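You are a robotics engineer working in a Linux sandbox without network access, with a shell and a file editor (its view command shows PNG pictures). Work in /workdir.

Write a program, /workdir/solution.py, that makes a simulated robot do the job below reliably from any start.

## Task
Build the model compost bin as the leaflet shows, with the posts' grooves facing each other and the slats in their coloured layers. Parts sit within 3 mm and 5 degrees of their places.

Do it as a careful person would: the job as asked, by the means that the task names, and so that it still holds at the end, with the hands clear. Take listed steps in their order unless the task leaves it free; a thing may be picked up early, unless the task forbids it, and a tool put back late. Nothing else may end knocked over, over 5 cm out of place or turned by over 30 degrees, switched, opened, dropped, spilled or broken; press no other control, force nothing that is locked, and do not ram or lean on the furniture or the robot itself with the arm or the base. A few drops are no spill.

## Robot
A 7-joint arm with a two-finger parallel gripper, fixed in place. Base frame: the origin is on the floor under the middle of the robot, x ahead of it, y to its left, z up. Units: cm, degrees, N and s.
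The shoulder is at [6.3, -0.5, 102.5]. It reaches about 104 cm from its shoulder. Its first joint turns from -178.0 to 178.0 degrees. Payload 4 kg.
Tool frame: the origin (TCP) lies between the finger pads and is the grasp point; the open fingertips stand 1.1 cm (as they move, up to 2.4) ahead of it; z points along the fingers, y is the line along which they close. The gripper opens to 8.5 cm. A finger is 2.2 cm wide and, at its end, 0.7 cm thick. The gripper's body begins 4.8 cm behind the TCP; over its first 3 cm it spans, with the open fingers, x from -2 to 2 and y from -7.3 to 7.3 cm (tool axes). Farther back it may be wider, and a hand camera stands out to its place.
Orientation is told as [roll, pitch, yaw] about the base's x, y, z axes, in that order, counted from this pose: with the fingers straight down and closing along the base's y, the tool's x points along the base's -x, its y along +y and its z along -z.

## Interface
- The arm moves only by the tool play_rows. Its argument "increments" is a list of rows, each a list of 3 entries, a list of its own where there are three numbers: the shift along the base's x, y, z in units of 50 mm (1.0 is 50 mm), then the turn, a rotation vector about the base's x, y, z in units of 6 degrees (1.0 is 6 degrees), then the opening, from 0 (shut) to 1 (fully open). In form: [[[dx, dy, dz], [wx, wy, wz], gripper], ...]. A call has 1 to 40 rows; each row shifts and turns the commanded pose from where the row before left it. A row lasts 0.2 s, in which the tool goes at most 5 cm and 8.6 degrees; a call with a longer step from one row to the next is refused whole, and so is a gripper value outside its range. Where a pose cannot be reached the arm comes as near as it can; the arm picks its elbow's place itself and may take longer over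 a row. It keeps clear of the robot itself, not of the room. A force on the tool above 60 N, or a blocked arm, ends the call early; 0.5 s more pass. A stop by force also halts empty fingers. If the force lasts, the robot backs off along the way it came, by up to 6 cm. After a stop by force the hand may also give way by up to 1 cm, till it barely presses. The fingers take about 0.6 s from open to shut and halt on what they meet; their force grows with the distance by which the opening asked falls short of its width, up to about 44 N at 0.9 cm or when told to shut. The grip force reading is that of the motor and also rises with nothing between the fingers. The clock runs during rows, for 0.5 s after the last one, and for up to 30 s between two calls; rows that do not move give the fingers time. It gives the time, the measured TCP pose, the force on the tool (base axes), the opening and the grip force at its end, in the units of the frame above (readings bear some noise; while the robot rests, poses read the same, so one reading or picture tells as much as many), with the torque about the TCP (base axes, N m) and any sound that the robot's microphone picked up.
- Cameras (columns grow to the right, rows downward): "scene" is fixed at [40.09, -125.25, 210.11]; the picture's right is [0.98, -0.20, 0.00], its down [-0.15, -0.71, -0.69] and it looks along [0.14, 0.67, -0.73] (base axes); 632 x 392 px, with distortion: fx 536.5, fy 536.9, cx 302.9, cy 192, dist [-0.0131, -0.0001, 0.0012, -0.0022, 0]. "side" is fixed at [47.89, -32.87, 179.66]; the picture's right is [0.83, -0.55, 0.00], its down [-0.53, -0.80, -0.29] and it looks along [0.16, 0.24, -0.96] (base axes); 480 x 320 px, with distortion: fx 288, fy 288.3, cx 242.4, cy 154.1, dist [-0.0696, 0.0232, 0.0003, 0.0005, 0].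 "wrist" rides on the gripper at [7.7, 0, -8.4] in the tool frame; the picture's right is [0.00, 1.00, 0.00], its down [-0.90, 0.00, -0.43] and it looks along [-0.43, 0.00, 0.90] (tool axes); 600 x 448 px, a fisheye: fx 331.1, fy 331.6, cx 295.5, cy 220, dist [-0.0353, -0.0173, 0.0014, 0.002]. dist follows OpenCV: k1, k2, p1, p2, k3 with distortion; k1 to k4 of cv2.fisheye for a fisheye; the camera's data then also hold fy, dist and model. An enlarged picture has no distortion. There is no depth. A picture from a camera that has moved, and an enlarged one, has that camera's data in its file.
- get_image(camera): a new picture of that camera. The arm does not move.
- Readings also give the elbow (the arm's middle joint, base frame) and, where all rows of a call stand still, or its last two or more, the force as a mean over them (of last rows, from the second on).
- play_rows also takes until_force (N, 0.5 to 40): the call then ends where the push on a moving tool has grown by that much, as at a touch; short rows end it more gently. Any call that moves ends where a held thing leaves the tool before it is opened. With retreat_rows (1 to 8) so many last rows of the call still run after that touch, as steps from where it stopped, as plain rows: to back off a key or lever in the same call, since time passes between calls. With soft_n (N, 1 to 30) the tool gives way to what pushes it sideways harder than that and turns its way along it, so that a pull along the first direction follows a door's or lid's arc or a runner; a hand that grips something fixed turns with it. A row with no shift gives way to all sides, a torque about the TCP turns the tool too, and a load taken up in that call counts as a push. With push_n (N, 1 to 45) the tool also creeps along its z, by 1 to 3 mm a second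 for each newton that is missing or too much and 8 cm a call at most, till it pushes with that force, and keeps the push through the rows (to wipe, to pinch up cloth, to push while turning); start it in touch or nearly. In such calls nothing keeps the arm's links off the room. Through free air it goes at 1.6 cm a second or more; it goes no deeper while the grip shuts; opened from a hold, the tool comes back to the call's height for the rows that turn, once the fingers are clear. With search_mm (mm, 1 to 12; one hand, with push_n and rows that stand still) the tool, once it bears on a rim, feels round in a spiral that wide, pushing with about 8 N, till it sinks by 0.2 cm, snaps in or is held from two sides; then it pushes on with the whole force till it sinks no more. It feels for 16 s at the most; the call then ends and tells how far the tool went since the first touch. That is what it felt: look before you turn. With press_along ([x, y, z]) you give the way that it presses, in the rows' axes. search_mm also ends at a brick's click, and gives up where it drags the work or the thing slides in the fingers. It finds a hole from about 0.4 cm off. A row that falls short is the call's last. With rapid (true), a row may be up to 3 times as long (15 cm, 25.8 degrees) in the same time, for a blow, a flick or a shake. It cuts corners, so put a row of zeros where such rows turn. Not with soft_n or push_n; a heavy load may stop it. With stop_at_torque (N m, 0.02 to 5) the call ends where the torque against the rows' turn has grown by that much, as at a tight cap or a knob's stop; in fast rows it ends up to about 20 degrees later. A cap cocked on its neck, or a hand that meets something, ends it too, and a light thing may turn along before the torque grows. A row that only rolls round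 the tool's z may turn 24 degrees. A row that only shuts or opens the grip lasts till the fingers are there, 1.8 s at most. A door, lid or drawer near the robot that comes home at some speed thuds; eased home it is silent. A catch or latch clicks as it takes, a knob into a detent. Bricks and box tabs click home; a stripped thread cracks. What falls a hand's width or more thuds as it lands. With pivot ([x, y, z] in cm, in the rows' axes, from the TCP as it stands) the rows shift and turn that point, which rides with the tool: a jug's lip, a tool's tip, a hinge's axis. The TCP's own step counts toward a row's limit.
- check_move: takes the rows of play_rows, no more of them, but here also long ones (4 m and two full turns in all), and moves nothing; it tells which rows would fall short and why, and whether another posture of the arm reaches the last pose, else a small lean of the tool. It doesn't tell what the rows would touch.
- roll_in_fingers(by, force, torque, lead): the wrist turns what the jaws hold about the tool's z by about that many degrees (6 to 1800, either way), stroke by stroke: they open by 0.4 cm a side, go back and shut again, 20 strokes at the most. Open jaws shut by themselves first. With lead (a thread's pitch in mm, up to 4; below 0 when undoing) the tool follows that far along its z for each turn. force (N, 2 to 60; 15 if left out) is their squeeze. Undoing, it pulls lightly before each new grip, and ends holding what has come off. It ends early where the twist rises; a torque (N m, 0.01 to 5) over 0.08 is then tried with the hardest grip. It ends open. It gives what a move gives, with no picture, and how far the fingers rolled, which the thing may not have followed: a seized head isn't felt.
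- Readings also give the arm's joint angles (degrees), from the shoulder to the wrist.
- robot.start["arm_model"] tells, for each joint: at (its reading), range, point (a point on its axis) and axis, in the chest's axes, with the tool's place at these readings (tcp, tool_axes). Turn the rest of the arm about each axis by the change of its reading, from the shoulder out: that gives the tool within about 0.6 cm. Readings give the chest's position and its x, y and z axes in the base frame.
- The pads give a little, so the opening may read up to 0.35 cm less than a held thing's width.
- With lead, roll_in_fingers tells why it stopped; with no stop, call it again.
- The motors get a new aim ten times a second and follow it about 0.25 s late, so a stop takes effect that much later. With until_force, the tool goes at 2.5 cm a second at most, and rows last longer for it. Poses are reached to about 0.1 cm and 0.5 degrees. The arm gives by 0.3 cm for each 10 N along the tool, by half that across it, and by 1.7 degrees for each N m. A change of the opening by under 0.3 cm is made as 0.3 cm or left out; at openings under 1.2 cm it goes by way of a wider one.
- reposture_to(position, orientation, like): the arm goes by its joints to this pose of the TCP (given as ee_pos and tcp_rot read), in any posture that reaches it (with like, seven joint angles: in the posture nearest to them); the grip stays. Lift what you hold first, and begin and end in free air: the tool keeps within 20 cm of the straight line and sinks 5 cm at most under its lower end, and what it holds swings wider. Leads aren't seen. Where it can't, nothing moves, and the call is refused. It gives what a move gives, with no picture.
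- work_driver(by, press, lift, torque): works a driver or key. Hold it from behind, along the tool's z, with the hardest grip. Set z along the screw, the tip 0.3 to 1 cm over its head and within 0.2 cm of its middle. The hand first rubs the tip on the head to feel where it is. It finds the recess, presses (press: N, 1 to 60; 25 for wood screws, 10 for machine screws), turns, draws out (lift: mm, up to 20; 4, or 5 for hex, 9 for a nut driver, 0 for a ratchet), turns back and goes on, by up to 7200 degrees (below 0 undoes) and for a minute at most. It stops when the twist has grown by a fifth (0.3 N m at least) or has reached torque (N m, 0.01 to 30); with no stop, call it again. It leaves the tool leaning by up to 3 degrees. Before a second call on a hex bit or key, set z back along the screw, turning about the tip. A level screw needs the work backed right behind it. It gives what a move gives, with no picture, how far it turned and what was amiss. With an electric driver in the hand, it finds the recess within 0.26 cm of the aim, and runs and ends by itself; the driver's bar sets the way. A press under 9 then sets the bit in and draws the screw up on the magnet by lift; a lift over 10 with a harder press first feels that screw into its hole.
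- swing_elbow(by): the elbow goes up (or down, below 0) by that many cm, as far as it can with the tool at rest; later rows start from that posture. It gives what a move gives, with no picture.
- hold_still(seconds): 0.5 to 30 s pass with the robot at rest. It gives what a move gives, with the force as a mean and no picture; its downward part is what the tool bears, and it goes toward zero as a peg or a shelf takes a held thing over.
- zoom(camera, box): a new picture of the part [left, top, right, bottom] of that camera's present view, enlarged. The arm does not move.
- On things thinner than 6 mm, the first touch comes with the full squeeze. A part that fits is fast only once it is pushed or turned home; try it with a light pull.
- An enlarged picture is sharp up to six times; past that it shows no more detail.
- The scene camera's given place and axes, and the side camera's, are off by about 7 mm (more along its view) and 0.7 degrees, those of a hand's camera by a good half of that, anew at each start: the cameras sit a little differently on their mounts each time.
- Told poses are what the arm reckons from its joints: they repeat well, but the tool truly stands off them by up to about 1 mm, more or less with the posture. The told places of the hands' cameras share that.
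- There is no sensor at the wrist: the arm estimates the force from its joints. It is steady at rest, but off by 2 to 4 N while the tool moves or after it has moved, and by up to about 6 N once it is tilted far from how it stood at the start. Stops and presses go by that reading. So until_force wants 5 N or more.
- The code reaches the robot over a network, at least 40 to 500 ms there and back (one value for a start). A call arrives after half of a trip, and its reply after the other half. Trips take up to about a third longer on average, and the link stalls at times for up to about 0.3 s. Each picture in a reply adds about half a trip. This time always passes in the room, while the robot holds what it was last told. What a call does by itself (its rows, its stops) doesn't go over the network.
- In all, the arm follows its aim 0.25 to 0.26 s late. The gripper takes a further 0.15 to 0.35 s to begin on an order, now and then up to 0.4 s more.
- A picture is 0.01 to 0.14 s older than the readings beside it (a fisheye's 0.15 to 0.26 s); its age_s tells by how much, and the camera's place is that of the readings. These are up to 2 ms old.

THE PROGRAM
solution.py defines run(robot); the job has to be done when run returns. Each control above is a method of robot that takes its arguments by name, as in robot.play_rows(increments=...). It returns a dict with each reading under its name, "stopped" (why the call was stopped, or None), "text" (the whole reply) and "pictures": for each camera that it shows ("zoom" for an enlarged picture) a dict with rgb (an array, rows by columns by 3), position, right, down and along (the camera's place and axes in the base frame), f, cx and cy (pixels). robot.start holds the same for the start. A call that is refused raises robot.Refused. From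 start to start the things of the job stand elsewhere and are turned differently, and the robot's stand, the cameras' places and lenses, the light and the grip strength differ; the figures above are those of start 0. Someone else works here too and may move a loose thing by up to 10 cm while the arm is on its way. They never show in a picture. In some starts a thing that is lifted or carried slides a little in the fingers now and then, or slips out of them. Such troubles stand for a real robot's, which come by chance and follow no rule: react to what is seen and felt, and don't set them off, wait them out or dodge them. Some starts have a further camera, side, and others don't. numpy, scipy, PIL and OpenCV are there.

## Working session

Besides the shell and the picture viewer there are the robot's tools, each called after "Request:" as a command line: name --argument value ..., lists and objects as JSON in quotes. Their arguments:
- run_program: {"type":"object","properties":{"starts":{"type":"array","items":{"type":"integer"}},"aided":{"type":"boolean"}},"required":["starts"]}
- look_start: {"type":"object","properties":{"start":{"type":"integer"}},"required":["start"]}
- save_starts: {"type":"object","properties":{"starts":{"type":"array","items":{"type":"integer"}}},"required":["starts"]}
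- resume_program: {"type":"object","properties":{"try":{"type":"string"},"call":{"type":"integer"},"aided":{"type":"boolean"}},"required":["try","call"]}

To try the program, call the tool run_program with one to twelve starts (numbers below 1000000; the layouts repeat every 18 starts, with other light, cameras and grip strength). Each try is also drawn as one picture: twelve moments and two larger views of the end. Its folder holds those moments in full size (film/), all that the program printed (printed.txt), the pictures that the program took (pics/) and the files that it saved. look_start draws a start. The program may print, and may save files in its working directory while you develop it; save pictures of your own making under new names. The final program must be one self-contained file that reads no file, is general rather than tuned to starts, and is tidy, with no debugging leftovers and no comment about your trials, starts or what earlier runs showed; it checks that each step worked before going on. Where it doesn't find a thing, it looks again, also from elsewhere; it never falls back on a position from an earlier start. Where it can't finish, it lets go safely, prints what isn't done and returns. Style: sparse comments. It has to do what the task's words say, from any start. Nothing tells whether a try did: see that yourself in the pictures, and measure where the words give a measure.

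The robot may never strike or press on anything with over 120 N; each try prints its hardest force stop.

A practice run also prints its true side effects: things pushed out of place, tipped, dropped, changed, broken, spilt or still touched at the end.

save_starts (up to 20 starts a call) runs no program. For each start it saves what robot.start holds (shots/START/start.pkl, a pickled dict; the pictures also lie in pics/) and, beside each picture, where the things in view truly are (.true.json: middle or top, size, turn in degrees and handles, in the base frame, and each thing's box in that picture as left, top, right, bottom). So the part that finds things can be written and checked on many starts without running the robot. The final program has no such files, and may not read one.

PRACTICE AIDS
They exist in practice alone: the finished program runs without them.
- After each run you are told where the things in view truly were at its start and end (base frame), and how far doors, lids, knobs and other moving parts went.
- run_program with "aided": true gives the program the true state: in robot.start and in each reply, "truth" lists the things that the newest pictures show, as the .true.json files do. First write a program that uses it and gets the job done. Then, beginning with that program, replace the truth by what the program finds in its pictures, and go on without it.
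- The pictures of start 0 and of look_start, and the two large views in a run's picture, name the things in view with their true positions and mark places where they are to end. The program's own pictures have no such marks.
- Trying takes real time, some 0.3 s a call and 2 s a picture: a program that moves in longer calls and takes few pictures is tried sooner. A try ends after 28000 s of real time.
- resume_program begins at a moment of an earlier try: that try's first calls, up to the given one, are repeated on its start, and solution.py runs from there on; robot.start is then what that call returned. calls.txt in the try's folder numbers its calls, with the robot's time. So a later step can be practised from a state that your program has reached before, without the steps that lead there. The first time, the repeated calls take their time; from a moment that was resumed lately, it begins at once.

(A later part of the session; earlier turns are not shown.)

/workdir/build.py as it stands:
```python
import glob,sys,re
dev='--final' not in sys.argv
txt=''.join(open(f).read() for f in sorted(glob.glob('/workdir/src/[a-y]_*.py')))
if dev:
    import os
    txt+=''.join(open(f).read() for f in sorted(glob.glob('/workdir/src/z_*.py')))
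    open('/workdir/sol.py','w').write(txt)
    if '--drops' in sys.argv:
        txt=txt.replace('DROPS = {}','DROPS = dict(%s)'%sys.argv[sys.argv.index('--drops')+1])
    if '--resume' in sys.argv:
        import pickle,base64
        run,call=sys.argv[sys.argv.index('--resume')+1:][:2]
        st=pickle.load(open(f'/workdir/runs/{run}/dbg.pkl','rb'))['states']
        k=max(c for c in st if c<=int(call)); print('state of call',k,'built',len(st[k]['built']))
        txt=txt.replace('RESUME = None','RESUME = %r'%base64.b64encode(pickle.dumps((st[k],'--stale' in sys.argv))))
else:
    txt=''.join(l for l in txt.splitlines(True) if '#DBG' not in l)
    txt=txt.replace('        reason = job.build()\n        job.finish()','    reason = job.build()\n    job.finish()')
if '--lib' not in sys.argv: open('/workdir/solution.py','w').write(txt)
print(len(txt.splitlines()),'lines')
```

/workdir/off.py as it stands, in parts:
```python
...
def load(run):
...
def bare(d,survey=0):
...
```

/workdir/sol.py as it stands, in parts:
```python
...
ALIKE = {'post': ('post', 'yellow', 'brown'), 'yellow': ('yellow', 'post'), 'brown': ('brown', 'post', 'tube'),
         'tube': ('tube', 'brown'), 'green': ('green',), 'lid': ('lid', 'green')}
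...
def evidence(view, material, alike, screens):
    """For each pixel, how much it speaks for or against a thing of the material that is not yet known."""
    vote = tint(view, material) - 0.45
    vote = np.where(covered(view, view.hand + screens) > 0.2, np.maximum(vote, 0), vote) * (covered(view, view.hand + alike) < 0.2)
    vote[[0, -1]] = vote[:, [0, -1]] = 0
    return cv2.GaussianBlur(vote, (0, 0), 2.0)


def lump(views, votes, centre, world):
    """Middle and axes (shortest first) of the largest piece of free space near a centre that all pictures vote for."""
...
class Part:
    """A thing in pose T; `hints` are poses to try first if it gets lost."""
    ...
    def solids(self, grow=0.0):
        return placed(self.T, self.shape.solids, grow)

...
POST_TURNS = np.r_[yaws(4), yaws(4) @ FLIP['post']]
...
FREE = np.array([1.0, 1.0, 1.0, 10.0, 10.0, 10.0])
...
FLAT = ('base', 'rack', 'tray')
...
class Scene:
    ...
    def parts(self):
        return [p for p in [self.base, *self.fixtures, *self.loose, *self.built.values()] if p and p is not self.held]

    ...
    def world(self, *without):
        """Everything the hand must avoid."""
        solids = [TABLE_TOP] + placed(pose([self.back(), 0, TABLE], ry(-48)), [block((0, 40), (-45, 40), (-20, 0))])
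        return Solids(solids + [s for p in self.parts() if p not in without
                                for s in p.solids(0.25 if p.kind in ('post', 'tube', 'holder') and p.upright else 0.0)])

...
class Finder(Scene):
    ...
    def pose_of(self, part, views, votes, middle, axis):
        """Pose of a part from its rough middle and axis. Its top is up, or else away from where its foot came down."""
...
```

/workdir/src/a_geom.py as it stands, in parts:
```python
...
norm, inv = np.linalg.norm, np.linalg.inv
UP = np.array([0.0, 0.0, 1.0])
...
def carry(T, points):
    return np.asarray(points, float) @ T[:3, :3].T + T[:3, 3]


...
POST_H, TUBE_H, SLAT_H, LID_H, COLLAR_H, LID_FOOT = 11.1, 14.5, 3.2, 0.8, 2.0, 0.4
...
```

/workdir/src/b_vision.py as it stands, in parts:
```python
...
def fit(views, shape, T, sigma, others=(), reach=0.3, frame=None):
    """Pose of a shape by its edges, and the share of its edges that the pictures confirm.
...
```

```bash
cd /workdir && cat src/c_detect.py src/z_dbg.py off.py t_ex.py t_gr3.py
```

```text
# ---------------------------------------------------------------- finding things by colour

CELL = 0.2
GROUND = np.stack(np.meshgrid(np.arange(24, 96, CELL), np.arange(-80, 64, CELL), [0.0], indexing='ij'), -1)[:, :, 0]
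# Ranges, with their softness, of redness, blueness and brightness.
MATERIALS = {
    'base': ((-0.06, 0.14, 0.06), (-0.14, 0.18, 0.08), (0.26, 0.62, 0.08)),
    'wood': ((0.12, 0.26, 0.05), (-0.55, -0.16, 0.08), (0.5, 2, 0.1)),
    'post': ((0.25, 0.58, 0.04), (-1.5, -0.25, 0.1), (0.16, 2, 0.1)),
    'lid': ((-3, -0.27, 0.1), (-0.62, 0.1, 0.1), (-1, 2, 0.1)),
    'brown': ((0.27, 0.78, 0.08), (-4, 1, 0.1), (-1, 0.38, 0.08)),
    'green': ((-0.78, -0.08, 0.1), (-4, -0.55, 0.1), (-1, 2, 0.1)),
    'yellow': ((0.17, 0.37, 0.06), (-4, -0.75, 0.15), (0.2, 2, 0.08)),
}
ALIKE = {'post': ('post', 'yellow', 'brown'), 'yellow': ('yellow', 'post'), 'brown': ('brown', 'post', 'tube'),
         'tube': ('tube', 'brown'), 'green': ('green',), 'lid': ('lid', 'green')}


def band(x, low, high, soft):
    return np.clip((x - low) / soft + 0.5, 0, 1) * np.clip((high - x) / soft + 0.5, 0, 1)


def table_white(views):
    samples = []
    for v in views:
        uv = v.project(GROUND[60:300:4, 50:620:4] + TABLE * UP)
        samples.append(v.sample(v.image, uv)[v.covers(uv)])
    table = np.concatenate(samples)
    level = table.min(1)
    return np.median(table[(level >= np.percentile(level, 70)) & (level <= np.percentile(level, 92))], 0)


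def tint(view, material):
    """How well each pixel matches a material, judged against the white of the table."""
    grain = float(np.clip(view.focal[0] / 500, 1, 2.5))
    r, g, b = cv2.split((cv2.GaussianBlur(view.image, (0, 0), 0.7 * grain) + 2) / (view.white + 2))
    red, blue = np.log(r / g) + 0.1 * g, np.log(b / g)
    if material == 'tube':
        return band(r - g, -0.04, 0.05, 0.02) * band(g - b, -1, 0.11, 0.03) * band(g, -1, 0.29, 0.06)
    reds, blues, greens = MATERIALS[material]
    return band(red, *reds) * band(blue, *blues) * band(g, *greens)


def strange_edges(view, outlines):
    """How dense round each pixel the sharp edges are that the known outlines do not account for."""
    def slope(blur):
        smooth = cv2.GaussianBlur(np.log(view.image + 100), (0, 0), blur)
        return np.hypot(cv2.Sobel(smooth, -1, 1, 0), cv2.Sobel(smooth, -1, 0, 1)).mean(2)

    cm, grain = view.focal[0] / (view.eye[2] - TABLE), view.focal[0] / 500
    unknown, uv = np.ones(view.size[::-1], np.float32), view.project(outlines)
    cv2.polylines(unknown, uv[view.covers(uv, -200).all(1)].astype(np.int32), False, 0, int(0.6 * cm))
    fine = slope(grain)
    sharp = np.clip((fine - 1.3 * slope(3 * grain) - 2 * np.median(fine)) / 0.04 - 0.25, 0, 1) * unknown
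    return cv2.GaussianBlur(sharp, (0, 0), 0.4 * cm)


def colour_share(views, material, shape, T, others):
    """The share of a shape's visible surface that has the material's colour."""
    matching, total = 0.0, 0.5
    for v in views:
        points, area = shape.facets(T, v.eye)
        uv = v.project(points)
        area = area * (v.covers(uv) & ~Solids(v.hand + list(others)).hide(v.eye, points))
        matching, total = matching + area @ v.sample(tint(v, material), uv), total + area.sum()
    return matching / total


def unobstructed(view, z, solids):
    """The coarse cells of a plane in whose direction the picture shows none of the solids."""
    points = GROUND[1::3, 1::3] + z * UP
    free = view.covers(view.project(points), 8)
    free[free] = ~Solids(solids).hide(view.eye, view.eye + 1.5 * (points[free] - view.eye))
    return cv2.erode(free.astype(np.float32), np.ones((3, 3)))


def plan_view(views, cue, heights, known=()):
    """Map over the table of where the pictures agree at the given heights on a material, or on another cue."""
    total = weight = 1e-4
    for v in views:
        match = np.sqrt(cue(v) if callable(cue) else tint(v, cue))
        for z in heights:
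            if z not in v.plans:
                points = GROUND[1::3, 1::3] + z * UP
                sharpness = np.minimum(v.scale(points) / 6, 2.0) ** 3
                v.plans[z] = v.project(points).astype(np.float32), (unobstructed(v, z, v.hand) * sharpness).astype(np.float32)
            uv, w = v.plans[z]
            uv, w = (cv2.resize(a, GROUND.shape[1::-1]) for a in (uv, w * unobstructed(v, z, known) if known else w))
            total, weight = total + w * v.sample(match, uv), weight + w
    return ((total / (weight + 0.05)) ** 2).astype(np.float32)


def peaks(plan, half, yaws, count, least=0.2, contrast=0.8):
    """Places and turns at which a rectangle of the given half size stands out in a map."""
    n = int((np.hypot(*half) + 1) / CELL) + 2
    offsets = np.stack(np.meshgrid(*[np.arange(-n, n + 1) * CELL] * 2, indexing='ij'), -1)
    score, turn = np.full(plan.shape, -1.0), np.zeros(plan.shape)
    for yaw in yaws:
        out = (np.abs(offsets @ rz(yaw)[:2, :2]) - half).max(-1)
        inside, around = band(out, -99, 0, CELL), band(out, 0, 1, CELL)
        match = cv2.filter2D(plan, -1, inside / inside.sum() - contrast * around / around.sum())
        score, turn = np.maximum(score, match), np.where(match > score, yaw, turn)
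    found = []
    while len(found) < count and score.max() > least:
        at = np.unravel_index(score.argmax(), score.shape)
        T = pose(GROUND[at], rz(turn[at]))
        found.append((T, float(score[at])))
        score[(np.abs(carry(inv(T), GROUND)[..., :2]) < 2 * np.array(half) + 0.6).all(-1)] = -1
    return found


def covered(view, solids):
    """The pixels of an enlarged picture that show one of the solids."""
    uv = np.stack(np.meshgrid(*[np.arange(2.5, n, 6) for n in view.size]), -1)
    rays = np.dstack([(uv - view.centre) / view.focal, np.ones(uv.shape[:2])]) @ view.axes.T
    hit = np.isfinite(Solids(solids).hit(view.eye, rays.reshape(-1, 3))).reshape(uv.shape[:2])
    return cv2.resize(hit.astype(np.float32), view.rgb.shape[1::-1])


def evidence(view, material, alike, screens):
    """For each pixel, how much it speaks for or against a thing of the material that is not yet known."""
    vote = tint(view, material) - 0.45
    vote = np.where(covered(view, view.hand + screens) > 0.2, np.maximum(vote, 0), vote) * (covered(view, view.hand + alike) < 0.2)
    vote[[0, -1]] = vote[:, [0, -1]] = 0
    return cv2.GaussianBlur(vote, (0, 0), 2.0)


def lump(views, votes, centre, world):
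    """Middle and axes (shortest first) of the largest piece of free space near a centre that all pictures vote for."""
    ticks = np.arange(-11, 11.1, 0.4)
    grid = np.stack(np.meshgrid(ticks, ticks, np.arange(0.2, 20, 0.4), indexing='ij'), -1) + [*centre[:2], TABLE]
    opinions = np.array([v.sample(vote, v.project(grid)) for v, vote in zip(views, votes)])
    full = (np.maximum(opinions, 0) + 2 * np.minimum(opinions, 0)).sum(0) > 0.7
    full[full] = world.distances(grid[full]).min(0) > 0
    pieces, count = ndimage.label(full, np.ones((3, 3, 3)))
    points = grid[pieces == np.bincount(pieces.ravel())[1:].argmax() + 1] if count else []
    if len(points) < 20:
        return None
    return points.mean(0), np.linalg.eigh(np.cov(points.T))[1].T


def cover_best(views, votes, shape, T, floor):
    """The pose near T in which the shape's outlines hold the most votes, and their sum."""
    frame = pose(carry(T, shape.middle))
    rest = inv(frame) @ T

    def loss(x):
        S, total = nudged(frame, x) @ rest, 0.0
        for v, vote in zip(views, votes):
            points, area = shape.facets(S, v.eye)
            total -= (area * np.clip((points[:, 2] - floor) / 0.3 + 0.5, 0, 1)) @ v.sample(vote, v.project(points))
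        return total

    best = optimize.minimize(loss, np.zeros(6), method='Nelder-Mead', options=dict(
        initial_simplex=np.r_[np.zeros((1, 6)), np.diag([0.8, 0.8, -0.8, 12, 12, 12])], xatol=0.1, fatol=0.02, maxfev=450))
    return nudged(frame, best.x) @ rest, -best.fun


def overlay(v, items, sc=1):
    im = cv2.resize(v.rgb, None, fx=sc, fy=sc, interpolation=cv2.INTER_CUBIC)
    for shape, T, others, col in items:
        for a, b in (v.project(carry(T, v.visible(shape, T, others))) + 0.5) * sc - 0.5:
            a, b = a + 0.2 * (b - a), b + 0.2 * (a - b)
            cv2.line(im, tuple((a * 16).astype(int)), tuple((b * 16).astype(int)), col, 1, cv2.LINE_AA, 4)
    return np.ascontiguousarray(im[::-1, ::-1, ::-1])


import os, pickle, time
np.set_printoptions(precision=2, suppress=True, linewidth=200)
DBG = dict(n=0, lines=[], shots=[], t0=time.time(), dir='.')


RESUME = None
DBG['calls'] = 0


class Counted:
    def __init__(self, robot):
        self.robot, self.start, self.Refused, self.last = robot, robot.start, robot.Refused, None

    def __getattr__(self, name):
        def call(**k):
            t = time.time()
            self.last = getattr(self.robot, name)(**k)
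            DBG['calls'] += 1
            DBG['wait'] = DBG.get('wait', 0) + time.time() - t
            return self.last
        return call


def start_log(robot):
    DBG.update(n=0, lines=[], shots=[], grips=[], states={}, t0=time.time(), calls=0)
    return Counted(robot)


def save_state(job):
    def pack(p):
        return (p.kind, p.colour, p.T)
    if job.base and not job.held:
        DBG['states'][DBG['calls']] = dict(base=pack(job.base), fixtures=list(map(pack, job.fixtures)), loose=list(map(pack, job.loose)),
                                           built={k: pack(p) for k, p in job.built.items()}, homes=list(job.homes), mount=job.mount, white=job.white)


def unpack_state(job, st):
    def part(t):
        return Part(t[0], t[2], t[1])
    job.base, job.fixtures, job.loose = part(st['base']), list(map(part, st['fixtures'])), list(map(part, st['loose']))
    job.built = {k: part(t) for k, t in st['built'].items()}
    job.homes, job.mount, job.white, job.calibrated = st['homes'], st['mount'], st['white'], True


def restore(job):
    if RESUME is None:
        return
    import base64
    st, stale = pickle.loads(base64.b64decode(RESUME))
    unpack_state(job, st)
    job.arm.opening = job.arm.width
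    job.unsure = stale


def keep_grip(part, T, sigma, pads, found, scene):
    truth = [t for t in (scene.robot.last.get('truth') or []) if norm(np.array(t.get('centre', t.get('middle', [0, 0, 0]))) - carry(T, part.shape.middle)) < 2.5]
    DBG['grips'].append(dict(shot=len(DBG['shots']) - 1, kind=part.kind, T=T, sigma=sigma, pads=pads, found=found, truth=truth))
    if truth:
        c = np.array(truth[0].get('centre', truth[0].get('middle')))
        log('     truth - prior', pads[:3, :3].T @ (c - carry(T, part.shape.middle)), 'truth - found', pads[:3, :3].T @ (c - carry(found, part.shape.middle)), {k: v for k, v in truth[0].items() if k not in ('name', 'centre', 'box', 'middle')})


def log(*a):
    DBG['lines'].append(' '.join(str(x) for x in a))
    with open(DBG['dir'] + '/log.txt', 'a') as f:
        f.write(DBG['lines'][-1] + '\n')


def keep_shot(shot, scene):
    DBG['shots'].append(({k: v for k, v in shot.items() if k != 'rgb'}, scene.arm.tool, scene.arm.width))


def show(tag, views, shape, T0, T, others, share, frame=None, always=False):
    if not always and (len(views) > 3 or views and views[0].fisheye is not None):
        log('  (%s share %.2f)' % (tag, share), T[:3, 3], '%.1f' % bearing(T[:3, 0]))
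        return
    DBG['n'] += 1
    d = np.array(difference(T0, T))
    if frame is not None:
        M = inv(frame) @ T @ inv(T0) @ frame
        d = np.array(difference(np.eye(4), M))
    log('  [%03d] %s share %.2f' % (DBG['n'], tag, share), 'shot', len(DBG['shots']), T[:3, 3], '%.1f' % bearing(T[:3, 0]), 'moved', d.ravel())
    if views:
        im = np.hstack([overlay(v, [(shape, T, others, (255, 0, 0))]) for v in views])
        cv2.putText(im, '%03d %s %.2f' % (DBG['n'], tag, share), (4, 18), 0, 0.6, (255, 0, 255), 2)
        cv2.imwrite(DBG['dir'] + '/f%03d.jpg' % DBG['n'], im, [1, 88])


def show_all(scene, views):
    DBG['n'] += 1
    ims = [overlay(v, [(p.shape, p.T, scene.screens(p), (255, 0, 0)) for p in scene.parts()]) for v in views]
    ims = [cv2.copyMakeBorder(im, 0, 600 - im.shape[0], 0, 600 - im.shape[1], 0) for im in ims]
    ims += [ims[0] * 0] * (-len(ims) % 4)
    cv2.imwrite(DBG['dir'] + '/f%03d.jpg' % DBG['n'], np.vstack([np.hstack(ims[k:k + 4]) for k in range(0, len(ims), 4)]), [1, 88])
    log('  [%03d] survey' % DBG['n'], sorted(p.name for p in scene.parts()), 'real %.0f' % (time.time() - DBG['t0']))
    DBG.setdefault('surveys', []).append([(p.kind, p.colour, p.T) for p in scene.parts()])


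def note_reply(reply):
    extra = [l for l in reply['text'].splitlines() if any(w in l.lower() for w in ('sound', 'thud', 'click', 'short', 'left the', 'slid', 'slip'))]
    if reply['stopped'] or extra:
        log('   !! t %.1f' % reply['time_s'], reply['stopped'], extra)


def end_log(job):
    pickle.dump(dict(shots=DBG['shots'], mount=job.mount, camera=job.camera, surveys=DBG.get('surveys'), grips=DBG['grips'], states=DBG['states'], lumps=DBG.get('lumps'), white=job.white), open('dbg.pkl', 'wb'))
    print('built', len(job.built), 'real %.0f s' % (time.time() - DBG['t0']), 'waiting %.0f' % DBG['wait'], 'sim', job.arm.reply['time_s'], 'pics', len(DBG['shots']))


def pack_scene(job):
    return [(p.kind, p.colour, p.T) for p in job.parts()]


def truth_of(job):
    return job.robot.last.get('truth') or []


def true_place(job, part, T):
    c = carry(T, part.shape.middle)
    near = [t for t in truth_of(job) if part.kind in t.get('name', '')]
    if not near:
        return ''
    t = min(near, key=lambda t: norm(np.array(t.get('centre', t.get('middle'))) - c))
    return 'truth - found %s %s' % (np.array(t.get('centre', t.get('middle'))) - c, {k: v for k, v in t.items() if k not in ('centre', 'box', 'middle')})


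def note_lump(job, part, views, votes, centre, found):
    log('   lump', part.name, centre, 'shots', len(DBG['shots']) - len(views), len(DBG['shots']), found and (found[0], found[1][2]))
    DBG.setdefault('lumps', []).append(dict(shots=list(range(len(DBG['shots']) - len(views), len(DBG['shots']))), kind=part.kind, colour=part.colour,
                                            T=part.T, hints=list(part.hints), centre=centre, scene=pack_scene(job), truth=truth_of(job)))


def note_move(job, part, move):
    if isinstance(move, Drag):
        log('== drag', part.name, part.middle, move.shift, 'lean %.0f' % (180 - slant(move.at[:3, 2])), 'heading %.0f' % bearing(move.at[:3, 0]), move.at[:3, 3],
            't', job.arm.reply['time_s'], 'real %.0f' % (time.time() - DBG['t0']), 'call', DBG['calls'])
    elif move:
        cost, grasp, goal, site = move
        at = job.arm.tool if job.held else part.T @ grasp.G
        log('==', site.key or 'rest z%.0f %s' % (slant(goal[:3, 2]), goal[:2, 3]), part.name, part.middle, 'z%.0f' % slant(part.T[:3, 2]), 'cost %.1f' % cost,
            'leans %.0f %.0f' % tuple((180 - slant(T[:3, 2])) * np.sign(T[2, 0] + 0.001) for T in (at, goal @ grasp.G)), 'w %.1f' % grasp.width, grasp.G[:3, 3],
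            't', job.arm.reply['time_s'], 'real %.0f' % (time.time() - DBG['t0']), 'call', DBG['calls'])


DROPS = {}


def note_path(job, path):
    """Practice harness: lets go of the load somewhere along chosen carries."""
    if not job.held or len(path) < 4:
        return
    low = [carry(T, job.load())[:, 2].min() - TABLE for T in path]
    log('   carry', len(path), 'heights %.1f %.1f %.1f' % (min(low), np.median(low), max(low)))
    seed = int(abs(job.robot.start['ee_pos'][0] * 1000 + job.mount[0] * 1e6))
    rng = DBG.setdefault('rng', np.random.default_rng(seed))
    name = job.held.kind
    if job.held.upright and rng.random() < DROPS.get(name, 0) and DBG.get('dropped', 0) < DROPS.get('most', 99):
        DBG['dropped'] = DBG.get('dropped', 0) + 1
        k = int(rng.integers(1, len(path) + 1))
        arm = job.arm
        rows = []
        for A, B in zip([arm.aim] + path[:k], path[:k]):
            shift, turn = difference(A, B)
            n = int(max(norm(shift) / 3.0, norm(turn) / 8)) + 1
            rows += [[(shift / n / 5).tolist(), (turn / n / 6).tolist(), 0.0]] * n
        for r in range(max(0, len(rows) - 2), len(rows)):
            rows[r] = rows[r][:2] + [min(1.0, (arm.width + 1.5) / FULL_OPENING)]
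        rows += [[[0, 0, 0], [0, 0, 0], rows[-1][2]]] * 4 + [[[0, 0, 0], [0, 0, 0], 0.0]] * 5
        for r in range(0, len(rows), 40):
            arm.read(job.robot.play_rows(increments=rows[r:r + 40]))
        arm.aim = arm.tool
        log('   HARNESS dropped the', job.held.name, 'at', k, 'of', len(path), arm.tool[:3, 3], 'height %.1f' % low[k - 1])
        raise Trouble('harness drop')
from sol import *
import sol,glob,pickle,types
def load(run):
    d=pickle.load(open(f'/workdir/runs/{run}/dbg.pkl','rb'))
    files=[f for f in sorted(glob.glob(f'/workdir/runs/{run}/pics/*.png'),key=lambda f:int(f.split('/')[-1].split('_')[0])) if not f.split('/')[-1].startswith('000')]
    assert len(files)==len(d['shots']),(len(files),len(d['shots']))
    white=next(iter(d['states'].values()))['white'] if d['states'] else d.get('white')
    def view(k):
        shot,tool,width=d['shots'][k][:3]
        v=View(dict(shot,rgb=cv2.imread(files[k])[:,:,::-1].copy()),d['mount'],placed(tool,hand_solids(width),0.1),white)
        v.tool=tool; v.width=width
        return v
    d['view']=view; d['files']=files; d['white']=white
    return d
def bare(d,survey=0):
    j=Job.__new__(Job); j.mount=d['mount']; j.camera=d['camera']; j.calibrated=True; j.white=d['white']
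    j.base=None; j.fixtures=[]; j.loose=[]; j.built={}; j.held=j.grip=None; j.homes=[]; j.lost={}; j.unsure=False; j.failed_grasps=[]; j.rescues=3
    j.arm=types.SimpleNamespace(reply=dict(time_s=0),width=0); j.robot=types.SimpleNamespace(last={})
    for kind,col,T in (d['surveys'][survey] if isinstance(survey,int) else survey):
        p=Part(kind,T,col)
        if kind=='base': j.base=p
        elif kind in('rack','tray','holder'): j.fixtures.append(p)
        else: j.loose.append(p)
    for part, board in itertools.product(j.loose, j.fixtures):
        if part.kind in RECESSES and part.upright and board.kind in FLAT and over(board, part.middle):
            j.homes.append((RECESSES[part.kind], board.kind, inv(board.T) @ raised(part.T, SLOT_DEPTH)))
    return j
DBG['dir']='/workdir/view'
# re-run the examine step of earlier runs offline and compare with the truth
from off import *
import sys
sol.log=lambda *a:None; sol.show=lambda *a,**k:None
for run in sys.argv[1:]:
    d=load(run)
    for L in d['lumps'] or []:
        if L['kind']!='slat': continue
        j=bare(d,L['scene'])
        for p in j.fixtures:
            p.T=p.T.copy(); p.T[2,3]=75.2
        part=Part(L['kind'],L['T'],L['colour']); part.hints=[]
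        views=[d['view'](k) for k in L['shots']]
        things = [p for p in j.parts() if p.kind not in FLAT + ('lid',)]
        alike, screens = ([s for p in things if (p.material in ALIKE[part.material]) == same for s in p.solids(0.15)] for same in (True, False))
        votes = [evidence(v, part.material, alike, screens) for v in views]
        found = lump(views, votes, L['centre'], j.world())
        if not found: print(run,'none'); continue
        T,share=j.pose_of(part,views,votes,found[0],found[1][2])
        c=carry(T,part.shape.middle)
        t=min([t for t in L['truth'] if 'slat' in t['name']],key=lambda t:norm(np.array(t['centre'])-c))
        print(run,L['shots'][0],'share %.2f'%share,'err',np.array(t['centre'])-c,'tilt %.1f true'%slant(T[:3,2]),t['tilt'],'long %.1f'%slant(T[:3,0]),t['foot_top_z'],flush=True)
from off import *
import sys
sol.log=lambda *a:None
recs=pickle.load(open('grips.pkl','rb'))
shape=SHAPES['slat']
def seen_hand(w):
    h=hand_solids(w); return h[:12]+h[13:]
def evaluate(est,verbose=False,hand=seen_hand):
    out=[]
    for g in recs:
        if g['run']=='015_start5' and 6<=g['n']<=12 or (g['run'],g['n']) in (('016_start0',14),('016_start0',15),('016_start0',16)): continue
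        v=View(g['shot'],g['mount'],placed(g['tool'],hand(g['width'])),g['white']); T=g['T']
        t=g['truth'][0]; c=np.array(t['centre'])
        S,share=est([v],shape,T,g['sigma'],g['pads'])
        s=np.sign(carry(inv(T),v.eye)[0])
        e=T[:3,:3].T@(c-carry(S,shape.middle)); e0=T[:3,:3].T@(c-carry(T,shape.middle))
        tilt=np.degrees(np.arcsin(S[2,0]))*s
        out.append((e[0]*s,e[2],abs(tilt)-t['tilt'],share))
        if verbose and (abs(e[0])>0.16 or abs(e[2])>0.2 or abs(abs(tilt)-t['tilt'])>1.5 or abs(e0[2])>0.2): print(g['run'],g['n'],'prior',e0[[0,2]]*[s,1],'err',e[[0,2]]*[s,1],'tilt %.1f true %d'%(tilt,t['tilt']),'share %.2f'%share)
    out=np.array(out); print('mean',out.mean(0),'sd',out.std(0),'max',np.abs(out).max(0),'min share',out[:,3].min())
if __name__=='__main__':
    evaluate(lambda v,s,T,*a:(T,1))
    evaluate(fit_held,False,hand_solids)
    evaluate(fit_held,True)
```

```bash
cd /workdir && cat t3.py t7.py t8.py t4.py; ls runs; ls runs/019_start6 | head -30
```

```text
from off import *
import time,sys
def finish(j,upto):
    for keys in STAGES[:upto]:
        for k in keys:
            p=[p for p in j.loose if p.name==label(k)][0]
            j.loose.remove(p); p.T=j.site(k).goal(); j.built[k]=p
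def simulate(j,steps=30,routes=False,until=None):
    n=0
    for n in range(steps):
        if not j.open_sites() or until is not None and until not in j.loose: break
        t=time.time()
        try: part,move=j.rescue() or j.plan()
        except Trouble as e: print(e); return None
        note_move(j,part,move)
        if isinstance(move,Drag):
            part.T=shifted(part.T,move.shift); continue
        cost,g,goal,site=move
        if routes:
            T=handled(part); start=raised(T@g.G,j.clearance(part,T)); end=raised(goal,site.depth+2.5)@g.G
            j.held,j.grip=part,inv(g.G); j.arm.width=g.width
            t1=time.time(); world=j.world(); body=j.body()
            path=low_route(start,end,body,world,min(1.5,0.8*min(world.gap(carry(T,body)) for T in (start,end))),j.load(),j.hazard)
            if path:
                low=[carry(T,j.load())[:,2].min()-TABLE for T in path]
                print('     plan %.1fs route %.1fs'%(t1-t,time.time()-t1),len(path),np.round(low).astype(int))
                j.paths.append([carry(T@j.grip,part.shape.middle) for T in path])
            else: print('     NO LOW ROUTE')
            j.held=None
        part.T=site.settled()@inv(site.goal())@goal
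        if part.kind=='slat' and part.T[2,2]<0: part.T=part.T@FLIP['slat']
        j.adopt()
    return n
if __name__=='__main__':
  sol.log=lambda *a: None if 'adopted' in a[0] else print(*a)
  for run in sys.argv[1:]:
    d=load(run); j=bare(d); j.paths=[]
    first=[p.skin for p in j.parts()]
    simulate(j,routes=True)
    im=np.full((800,1100,3),255,np.uint8)
    px=lambda p:(int(450-p[1]*10),int(1050-p[0]*10))
    for s in first:
        for p in s: cv2.circle(im,px(p),1,(180,180,180),-1)
    for k,path in enumerate(j.paths):
        col=tuple(int(c) for c in np.random.default_rng(k).integers(0,220,3))
        for a,b in zip(path,path[1:]): cv2.line(im,px(a),px(b),col,2)
    cv2.imwrite('view/routes.png',im[150:700])
# plan on from the last saved state of a run
from t3 import *
sol.log=lambda *a: None if 'adopted' in a[0] else print(*a)
for run in sys.argv[1:]:
    d=load(run); j=bare(d); st=d['states'][max(d['states'])]
    unpack_state(j,st); j.rescues=0
    for p in j.fixtures: p.T=p.T.copy(); p.T[2,3]=75.2
    fallen=[p for p in j.loose if p.kind=='slat' and (not p.upright or not any(over(f,p.middle) for f in j.fixtures if f.kind=='rack'))]
    for p in fallen:
        if not p.upright: p.T=shifted(resting(p.shape,rz(bearing(p.T[:3,0]))@rx(90)),[*p.middle[:2],j.floor(p.middle)])
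    print('#',run,[(p.name,p.middle) for p in fallen]); t=time.time()
    simulate(j,8,until=fallen[0] if fallen else None); print(time.time()-t)
from t3 import *
sol.log=lambda *a: None
d=load(sys.argv[1]); j=bare(d); st=d['states'][max(d['states'])]
unpack_state(j,st)
part=[p for p in j.loose if p.kind=='slat' and not p.upright][0]
print(part.middle,[r.T[:3,3] for r in j.empty_recesses(part)], j.back())
sites=j.open_sites(); levels=[sites]
for level in j.rests(part):
    for rest in level:
        on=[(j.transfer(part,rest.settled(),later,80) or [np.inf])[0] for later in levels]
        rest.cost=REGRASP+min(on+[DEAD_END])
        to=j.transfer(part,part.T,[Site(rest.goal,rest.depth)],80)
        print(len(levels),rest.goal()[:3,3],'%.0f'%bearing(rest.goal()[:3,0]),'onward',np.round(on,1),'to',to and round(to[0],1))
    levels.append(level)
rest=levels[2][0]; g=GRASPS['slat']; world=j.world(part)
print([ (p.name,p.middle[:2]) for p in j.parts() if p.kind in('lid','holder','thermometer','tray','rack')])
for gi,goal in enumerate(rest.goals('slat')):
    e=effort(goal@g.G,2.3)
    ok=[k for k in np.flatnonzero((e<80)&(g.width>1))]
    out=[]
    for k in ok:
        c=cramped(world,[raised(goal@g.G[k],h) for h in np.linspace(0,1.8,5)],4.0)
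        T=goal@g.G[k]
        out.append((round(float((180-slant(T[:3,2]))*np.sign(T[2,0]+1e-3))),round(float(bearing(T[:3,0]))),c<np.inf))
    from collections import Counter
    print(gi,sorted(Counter(out).items()))
for rest in levels[3]:
    T=rest.goal(); e=effort(T@g.G,3.8); around=world.plus(placed(T,part.shape.solids)); out=[]
    for k in np.flatnonzero((e<80)&(g.width>1)):
        S=T@g.G[k]; lean=round(float((180-slant(S[:3,2]))*np.sign(S[2,0]+1e-3)))
        if abs(lean)>=40 and cramped(around,[backed(S,d) for d in (0,1,2.5,5)],4.6)<np.inf: out.append((lean,round(float(bearing(S[:3,0])))))
    print(T[:3,3],sorted(Counter(out).items()))
# offline coverage of fallen parts
from t3 import *
run,kind,n=sys.argv[1],sys.argv[2],int(sys.argv[3])
d=load(run); rng=np.random.default_rng(int(sys.argv[4]) if len(sys.argv)>4 else 0)
lines=[]
sol.log=lambda *a: None if 'adopted' in a[0] else lines.append(' '.join(str(x) for x in a))
for k in range(n):
    j=bare(d)
    stage={'post':0,'tube':1,'slat':2+rng.integers(3)}[kind]
    finish(j,stage)
    name=label(STAGES[stage][0])
    for key in STAGES[stage][:rng.integers(len(STAGES[stage]))]:
        p=[p for p in j.loose if p.name==name][0]; j.loose.remove(p); p.T=j.site(key).goal(); j.built[key]=p
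    part=[p for p in j.loose if p.name==name][0]
    home=part.middle
    while True:
        s=rng.random(); xy=home*(1-s)+j.base.T[:3,3]*s+rng.normal(0,6,3)
        T=shifted(resting(part.shape,rz(rng.uniform(0,360))@LYING[kind]),[xy[0],xy[1],j.floor(xy)])
        if j.world(part).gap(carry(T,part.shape.skin))>-0.02: break
    part.T=T; lines.clear(); t=time.time()
    r=simulate(j,10,until=part)
    print('#',k,'stage',stage,'built',len(j.built),(part.middle*0+xy-j.base.T[:3,3])[:2],'heading %.0f'%bearing(T[:3,0 if kind=='slat' else 2]),'steps',r,'OK' if part not in j.loose else 'FAIL','%.0fs'%(time.time()-t))
    for l in lines: print('     ',l[:l.index(' t 0')])
002_start0
003_start0
004_start0
005_start0
006_start19
006_start20
006_start21
006_start22
006_start23
006_start24
006_start25
006_start26
006_start27
006_start31
006_start33
006_start35
007_start0
008_start0
009_start0
010_start0
011_start0
012_start0
012_start7
013_start0
014_start0
014_start14
014_start3
014_start7
015_start1
015_start10
015_start11
015_start13
015_start14
015_start2
015_start3
015_start4
015_start5
015_start7
015_start8
015_start9
016_start0
016_start3
017_start10
017_start11
017_start13
017_start3
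017_start4
017_start5
017_start7
017_start8
018_start8
019_start1
019_start12
019_start14
019_start15
019_start16
019_start17
019_start2
019_start6
019_start9
calls.txt
dbg.pkl
f001.jpg
f002.jpg
f003.jpg
f004.jpg
f005.jpg
f006.jpg
f007.jpg
f008.jpg
f009.jpg
f010.jpg
f011.jpg
f012.jpg
f013.jpg
f014.jpg
f015.jpg
f016.jpg
f017.jpg
f018.jpg
f019.jpg
f020.jpg
f021.jpg
f022.jpg
f023.jpg
f024.jpg
f025.jpg
f026.jpg
f027.jpg
f028.jpg
```

```bash
cd /workdir && cat > t_exp.py <<'EOF'
# re-run the examine step for posts and list the share of every turn
from off import *
import sys
sol.log=lambda *a:None; sol.show=lambda *a,**k:None
for run in sys.argv[1:]:
    d=load(run)
    for L in d['lumps'] or []:
        if L['kind']!='post': continue
        j=bare(d,L['scene'])
        part=Part(L['kind'],L['T'],L['colour']); part.hints=[]
        views=[d['view'](k) for k in L['shots']]
        things = [p for p in j.parts() if p.kind not in FLAT + ('lid',)]
        alike, screens = ([s for p in things if (p.material in ALIKE[part.material]) == same for s in p.solids(0.15)] for same in (True, False))
        votes = [evidence(v, part.material, alike, screens) for v in views]
        found = lump(views, votes, L['centre'], j.world())
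        if not found: print(run,'none'); continue
        T,share=j.pose_of(part,views,votes,found[0],found[1][2])
        c=carry(T,part.shape.middle)
        others=j.screens()
        sh=[fit(views,part.shape,T@S,FREE,others,0.2)[1] for S in POST_TURNS]
        ts=[t for t in L['truth'] if 'post' in t['name']]
        t=min(ts,key=lambda t:norm(np.array(t['centre'])-c)) if ts else None
        print(run,L['shots'][0],'share %.2f'%share,'mid',c,'top',carry(T,POST_H*UP),np.array(sh),t and (np.array(t['centre'])-c),flush=True)
EOF
python build.py --lib; python t_exp.py 019_start6 019_start17 017_start3 017_start4 017_start5 017_start7 017_start8 017_start13 018_start8 016_start3 2>&1 | tail -30
```

```text
2183 lines
019_start6 43 share 0.94 mid [46.06  1.52 77.41] top [51.57  2.21 77.43] [0.93 0.87 0.65 0.72 0.69 0.91 0.88 0.65] [-0.06  0.08 -0.01]
019_start6 48 share 0.81 mid [48.8  -1.28 77.35] top [46.03  3.53 77.3 ] [0.81 0.57 0.56 0.77 0.76 0.8  0.58 0.56] [-0.    0.08  0.05]
019_start17 43 share 0.81 mid [71.19  7.65 77.17] top [71.91 13.11 76.47] [0.81 0.77 0.74 0.79 0.74 0.75 0.71 0.7 ] [ 0.11 -0.05 -0.07]
019_start17 47 share 0.82 mid [71.19  7.64 77.16] top [71.91 13.09 76.45] [0.81 0.76 0.71 0.76 0.71 0.77 0.75 0.68] [ 0.11 -0.04 -0.06]
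019_start17 53 share 0.83 mid [66.05 -1.97 77.45] top [68.83  2.83 77.44] [0.83 0.79 0.7  0.77 0.74 0.8  0.78 0.71] [ 0.05 -0.13 -0.05]
019_start17 59 share 0.83 mid [60.43 -9.01 81.72] top [58.07 -9.05 86.74] [0.83 0.75 0.62 0.71 0.68 0.77 0.76 0.64] [ 0.07 -0.09 -0.02]
019_start17 63 share 0.89 mid [60.43 -9.01 81.71] top [58.06 -9.04 86.72] [0.89 0.82 0.7  0.8  0.79 0.83 0.83 0.78] [ 0.07 -0.09 -0.01]
017_start3 31 share 0.87 mid [ 47.67 -40.78  80.02] top [ 47.65 -40.76  85.57] [0.87 0.74 0.56 0.71 0.71 0.82 0.75 0.63] [-0.07  0.08 -0.12]
017_start4 36 share 0.95 mid [ 41.65 -38.73  80.  ] top [ 41.65 -38.73  85.55] [0.95 0.77 0.59 0.75 0.79 0.89 0.79 0.67] [-0.05  0.03 -0.1 ]
017_start4 47 share 0.90 mid [ 52.   -25.95  79.63] top [ 51.99 -25.95  85.18] [0.9  0.74 0.59 0.76 0.77 0.86 0.75 0.67] [ 0.    0.05 -0.13]
017_start5 34 share 0.89 mid [54.09 -2.93 81.73] top [54.08 -2.94 87.28] [0.89 0.69 0.52 0.66 0.7  0.81 0.69 0.59] [-0.09 -0.07 -0.03]
017_start5 50 share 0.92 mid [ 40.87 -36.68  79.93] top [ 40.87 -36.67  85.48] [0.92 0.75 0.61 0.78 0.8  0.88 0.77 0.7 ] [-0.07 -0.02 -0.03]
017_start8 36 share 0.92 mid [ 42.13 -37.34  80.08] top [ 42.1  -37.33  85.63] [0.92 0.79 0.6  0.74 0.77 0.88 0.81 0.69] [-0.03 -0.06 -0.18]
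017_start8 42 share 0.89 mid [50.    1.4  81.95] top [49.98  1.39 87.5 ] [0.89 0.71 0.56 0.69 0.7  0.83 0.73 0.61] [ 0.   -0.   -0.25]
017_start8 45 share 0.88 mid [49.94  1.42 81.94] top [49.91  1.39 87.49] [0.87 0.75 0.64 0.77 0.79 0.86 0.77 0.71] [ 0.06 -0.02 -0.24]
017_start13 28 share 0.94 mid [ 42.75 -42.57  80.03] top [ 42.73 -42.58  85.58] [0.94 0.79 0.62 0.77 0.79 0.89 0.81 0.7 ] [ 0.55  6.57 -0.13]
Traceback (most recent call last):
  File "/workdir/t_exp.py", line 6, in <module>
    d=load(run)
  File "/workdir/off.py", line 6, in load
    assert len(files)==len(d['shots']),(len(files),len(d['shots']))
           ^^^^^^^^^^^^^^^^^^^^^^^^^^^
AssertionError: (70, 69)
```

```bash
cd /workdir && for r in runs/017_* runs/019_*; do echo -n "$r: "; grep -h "\] refit post" $r/log.txt | awk '{print $5}' | sort -n | head -8 | tr '\n' ' '; echo; done; for k in tube "brown slat" "green slat" "yellow slat" lid thermometer socket hole slot; do echo -n "$k: "; grep -h "\] refit $k share" runs/017_*/log.txt runs/019_*/log.txt | sed 's/.*share //' | awk '{print $1}' | sort -n | awk '{a[NR]=$1} END{print NR, a[1],a[2],a[3],a[4],a[5],a[6], "p10",a[int(NR*0.1)+1], "med",a[int(NR/2)]}'; done
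```

```text
runs/017_start10: 0.87 0.92 0.93 0.93 0.93 0.95 0.96 0.99 
runs/017_start11: 0.98 0.98 0.98 0.99 0.99 0.99 0.99 0.99 
runs/017_start13: 0.95 0.96 0.98 1.00 1.00 1.00 1.00 1.00 
runs/017_start3: 0.94 0.96 0.96 0.97 0.97 0.97 0.97 0.98 
runs/017_start4: 0.75 0.89 0.91 0.93 0.93 0.95 0.95 0.96 
runs/017_start5: 0.96 0.97 0.97 0.98 0.98 0.98 0.99 0.99 
runs/017_start7: 0.91 0.97 0.98 0.98 0.99 0.99 1.00 1.00 
runs/017_start8: 0.92 0.92 0.95 0.96 0.97 0.98 0.98 0.98 
runs/019_start1: 0.87 0.87 0.91 0.91 0.95 0.96 0.96 0.97 
runs/019_start12: 0.93 0.94 0.94 0.95 0.98 0.98 0.99 0.99 
runs/019_start14: 0.87 0.91 0.94 0.95 0.96 0.98 0.98 0.98 
runs/019_start15: 0.90 0.93 0.94 0.96 0.96 0.97 0.97 0.98 
runs/019_start16: 1.00 1.00 1.00 1.00 1.00 1.00 1.00 1.00 
runs/019_start17: 0.08 0.12 0.25 0.35 0.87 0.89 0.89 0.91 
runs/019_start2: 0.97 0.97 0.98 0.98 0.98 0.99 0.99 0.99 
runs/019_start6: 0.50 0.50 0.52 0.52 0.52 0.53 0.53 0.53 
runs/019_start9: 0.95 0.96 0.97 0.97 0.98 0.98 0.98 0.99 
tube: 152 0.25 0.28 0.33 0.34 0.42 0.42 p10 0.64 med 0.87
brown slat: 225 0.04 0.04 0.04 0.04 0.04 0.05 p10 0.56 med 0.86
green slat: 134 0.50 0.57 0.57 0.59 0.62 0.63 p10 0.67 med 0.97
yellow slat: 141 0.50 0.50 0.58 0.58 0.59 0.61 p10 0.72 med 1.00
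lid: 70 0.14 0.29 0.36 0.37 0.40 0.42 p10 0.45 med 0.95
thermometer: 57 0.35 0.46 0.54 0.56 0.57 0.62 p10 0.62 med 0.88
socket: 101 0.50 0.50 0.50 0.50 0.50 0.50 p10 0.54 med 0.86
hole: 25 0.96 1.00 1.00 1.00 1.00 1.00 p10 1.00 med 1.00
slot: 23 0.97 0.97 0.97 0.97 0.97 0.97 p10 0.97 med 1.00
```

```bash
cd /workdir && time python t8.py 019_start16 2>&1 | cut -c1-260 | head -50; grep "^==" runs/019_start16/log.txt | cut -c1-170 | head -12
```

```text
[ 46.45 -42.92  75.67] [array([68.61,  1.12, 75.24])] 74.08992477079059
1 [68.61  1.12 74.44] 90 onward [1.] to None
2 [68.61  2.72 80.79] 90 onward [ 6.2 14.4] to None
3 [ 49.18 -35.15  75.62] 0 onward [inf inf inf] to 4.1
3 [ 48.47 -38.4   75.62] 30 onward [inf inf inf] to 4.1
3 [ 47.98 -42.03  75.62] 60 onward [inf inf inf] to 4.1
3 [ 47.76 -42.83  75.62] 90 onward [inf inf inf] to 4.1
3 [ 44.98 -43.72  75.62] 120 onward [inf inf inf] to 4.1
3 [ 48.47 -41.17  75.62] 150 onward [inf inf inf] to 4.1
[('rack', array([56.05,  8.93])), ('tray', array([ 55.55, -48.72])), ('holder', array([ 63.76, -36.96])), ('lid', array([ 59.  , -57.01])), ('thermometer', array([ 60.33, -39.98]))]
0 [((20, 0, True), 15), ((25, 0, True), 9)]
1 [((20, 0, True), 15), ((25, 0, True), 9)]
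2 [((20, 0, True), 15), ((25, 0, True), 9)]
3 [((20, 0, True), 15), ((25, 0, True), 9)]
[ 49.18 -35.15  75.62] [((40, 180), 1)]
[ 48.47 -38.4   75.62] [((-55, -150), 4), ((-50, -150), 5), ((-45, -150), 5), ((-40, -150), 5), ((40, -150), 3), ((40, 30), 5), ((45, -150), 3), ((45, 30), 5), ((50, -150), 2), ((50, 30), 5), ((55, 30), 5), ((60, 30), 5), ((65, 30), 5), ((70, 30), 3)]
[ 47.98 -42.03  75.62] [((-50, -120), 3), ((-45, -120), 5), ((-40, -120), 5), ((-40, 60), 1), ((40, -120), 3), ((40, 60), 5), ((45, -120), 2), ((45, 60), 5), ((50, -120), 2), ((50, 60), 3), ((55, 60), 2), ((60, 60), 1)]
[ 47.76 -42.83  75.62] [((-40, 90), 1), ((40, -90), 3), ((45, -90), 1)]
[ 44.98 -43.72  75.62] []
[ 48.47 -41.17  75.62] []
== ('post', 3) post [ 44.05 -57.97  80.07] z0 cost 0.0 leans -0 0 w 2.4 [0.   0.   8.99] t 155.5 real 264 call 66
== ('post', 2) post [ 43.84 -51.19  80.04] z0 cost 0.0 leans 0 0 w 2.4 [0.   0.   8.99] t 204.7 real 324 call 91
== ('post', 0) post [ 43.63 -44.39  80.02] z0 cost 0.0 leans 0 0 w 2.4 [0.   0.   8.99] t 246.9 real 380 call 114
== ('post', 1) post [ 43.41 -37.57  80.01] z0 cost 0.0 leans -0 0 w 2.4 [0.   0.   8.99] t 297.5 real 445 call 141
== ('tube',) tube [ 52.26 -37.33  81.76] z0 cost 0.0 leans -0 0 w 2.2 [ 0.   0.  12.4] t 354.7 real 513 call 169
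== ('slat', 0, 0) brown slat [68.61  1.12 76.04] z0 cost 1.0 leans 15 15 w 0.6 [-1.37  0.    4.07] t 405.4 real 575 call 200
== rest z90 [ 47.98 -42.03] brown slat [ 68.02 -11.93  75.11] z90 cost 57.8 leans -1 5 w 3.2 [ 4.2  -2.26  1.6 ] t 479.3 real 657 call 236
== rest z90 [ 47.98 -42.03] brown slat [ 49.47 -42.74  75.67] z90 cost 57.0 leans -0 0 w 3.2 [0.   2.18 1.6 ] t 550.3 real 728 call 267
== rest z90 [ 47.76 -42.83] brown slat [ 49.35 -42.82  75.67] z90 cost 57.1 leans 0 0 w 3.2 [ 0.   -2.18  1.6 ] t 609.8 real 789 call 296
== rest z90 [ 47.75 -42.12] brown slat [ 49.36 -42.87  75.68] z90 cost 57.0 leans 0 0 w 3.2 [ 0.   -2.18  1.6 ] t 672.5 real 856 call 325
== rest z90 [ 50.07 -41.17] brown slat [ 46.4  -42.95  75.66] z90 cost 57.2 leans 0 0 w 3.2 [0.   2.18 1.6 ] t 729.5 real 912 call 353
== rest z90 [ 48.47 -38.4 ] brown slat [ 45.49 -47.54  75.63] z90 cost 57.4 leans 0 0 w 3.2 [ 0.   -2.18  1.6 ] t 792.6 real 972 call 386
real	0m10.181s
user	0m10.305s
sys	0m0.052s
```

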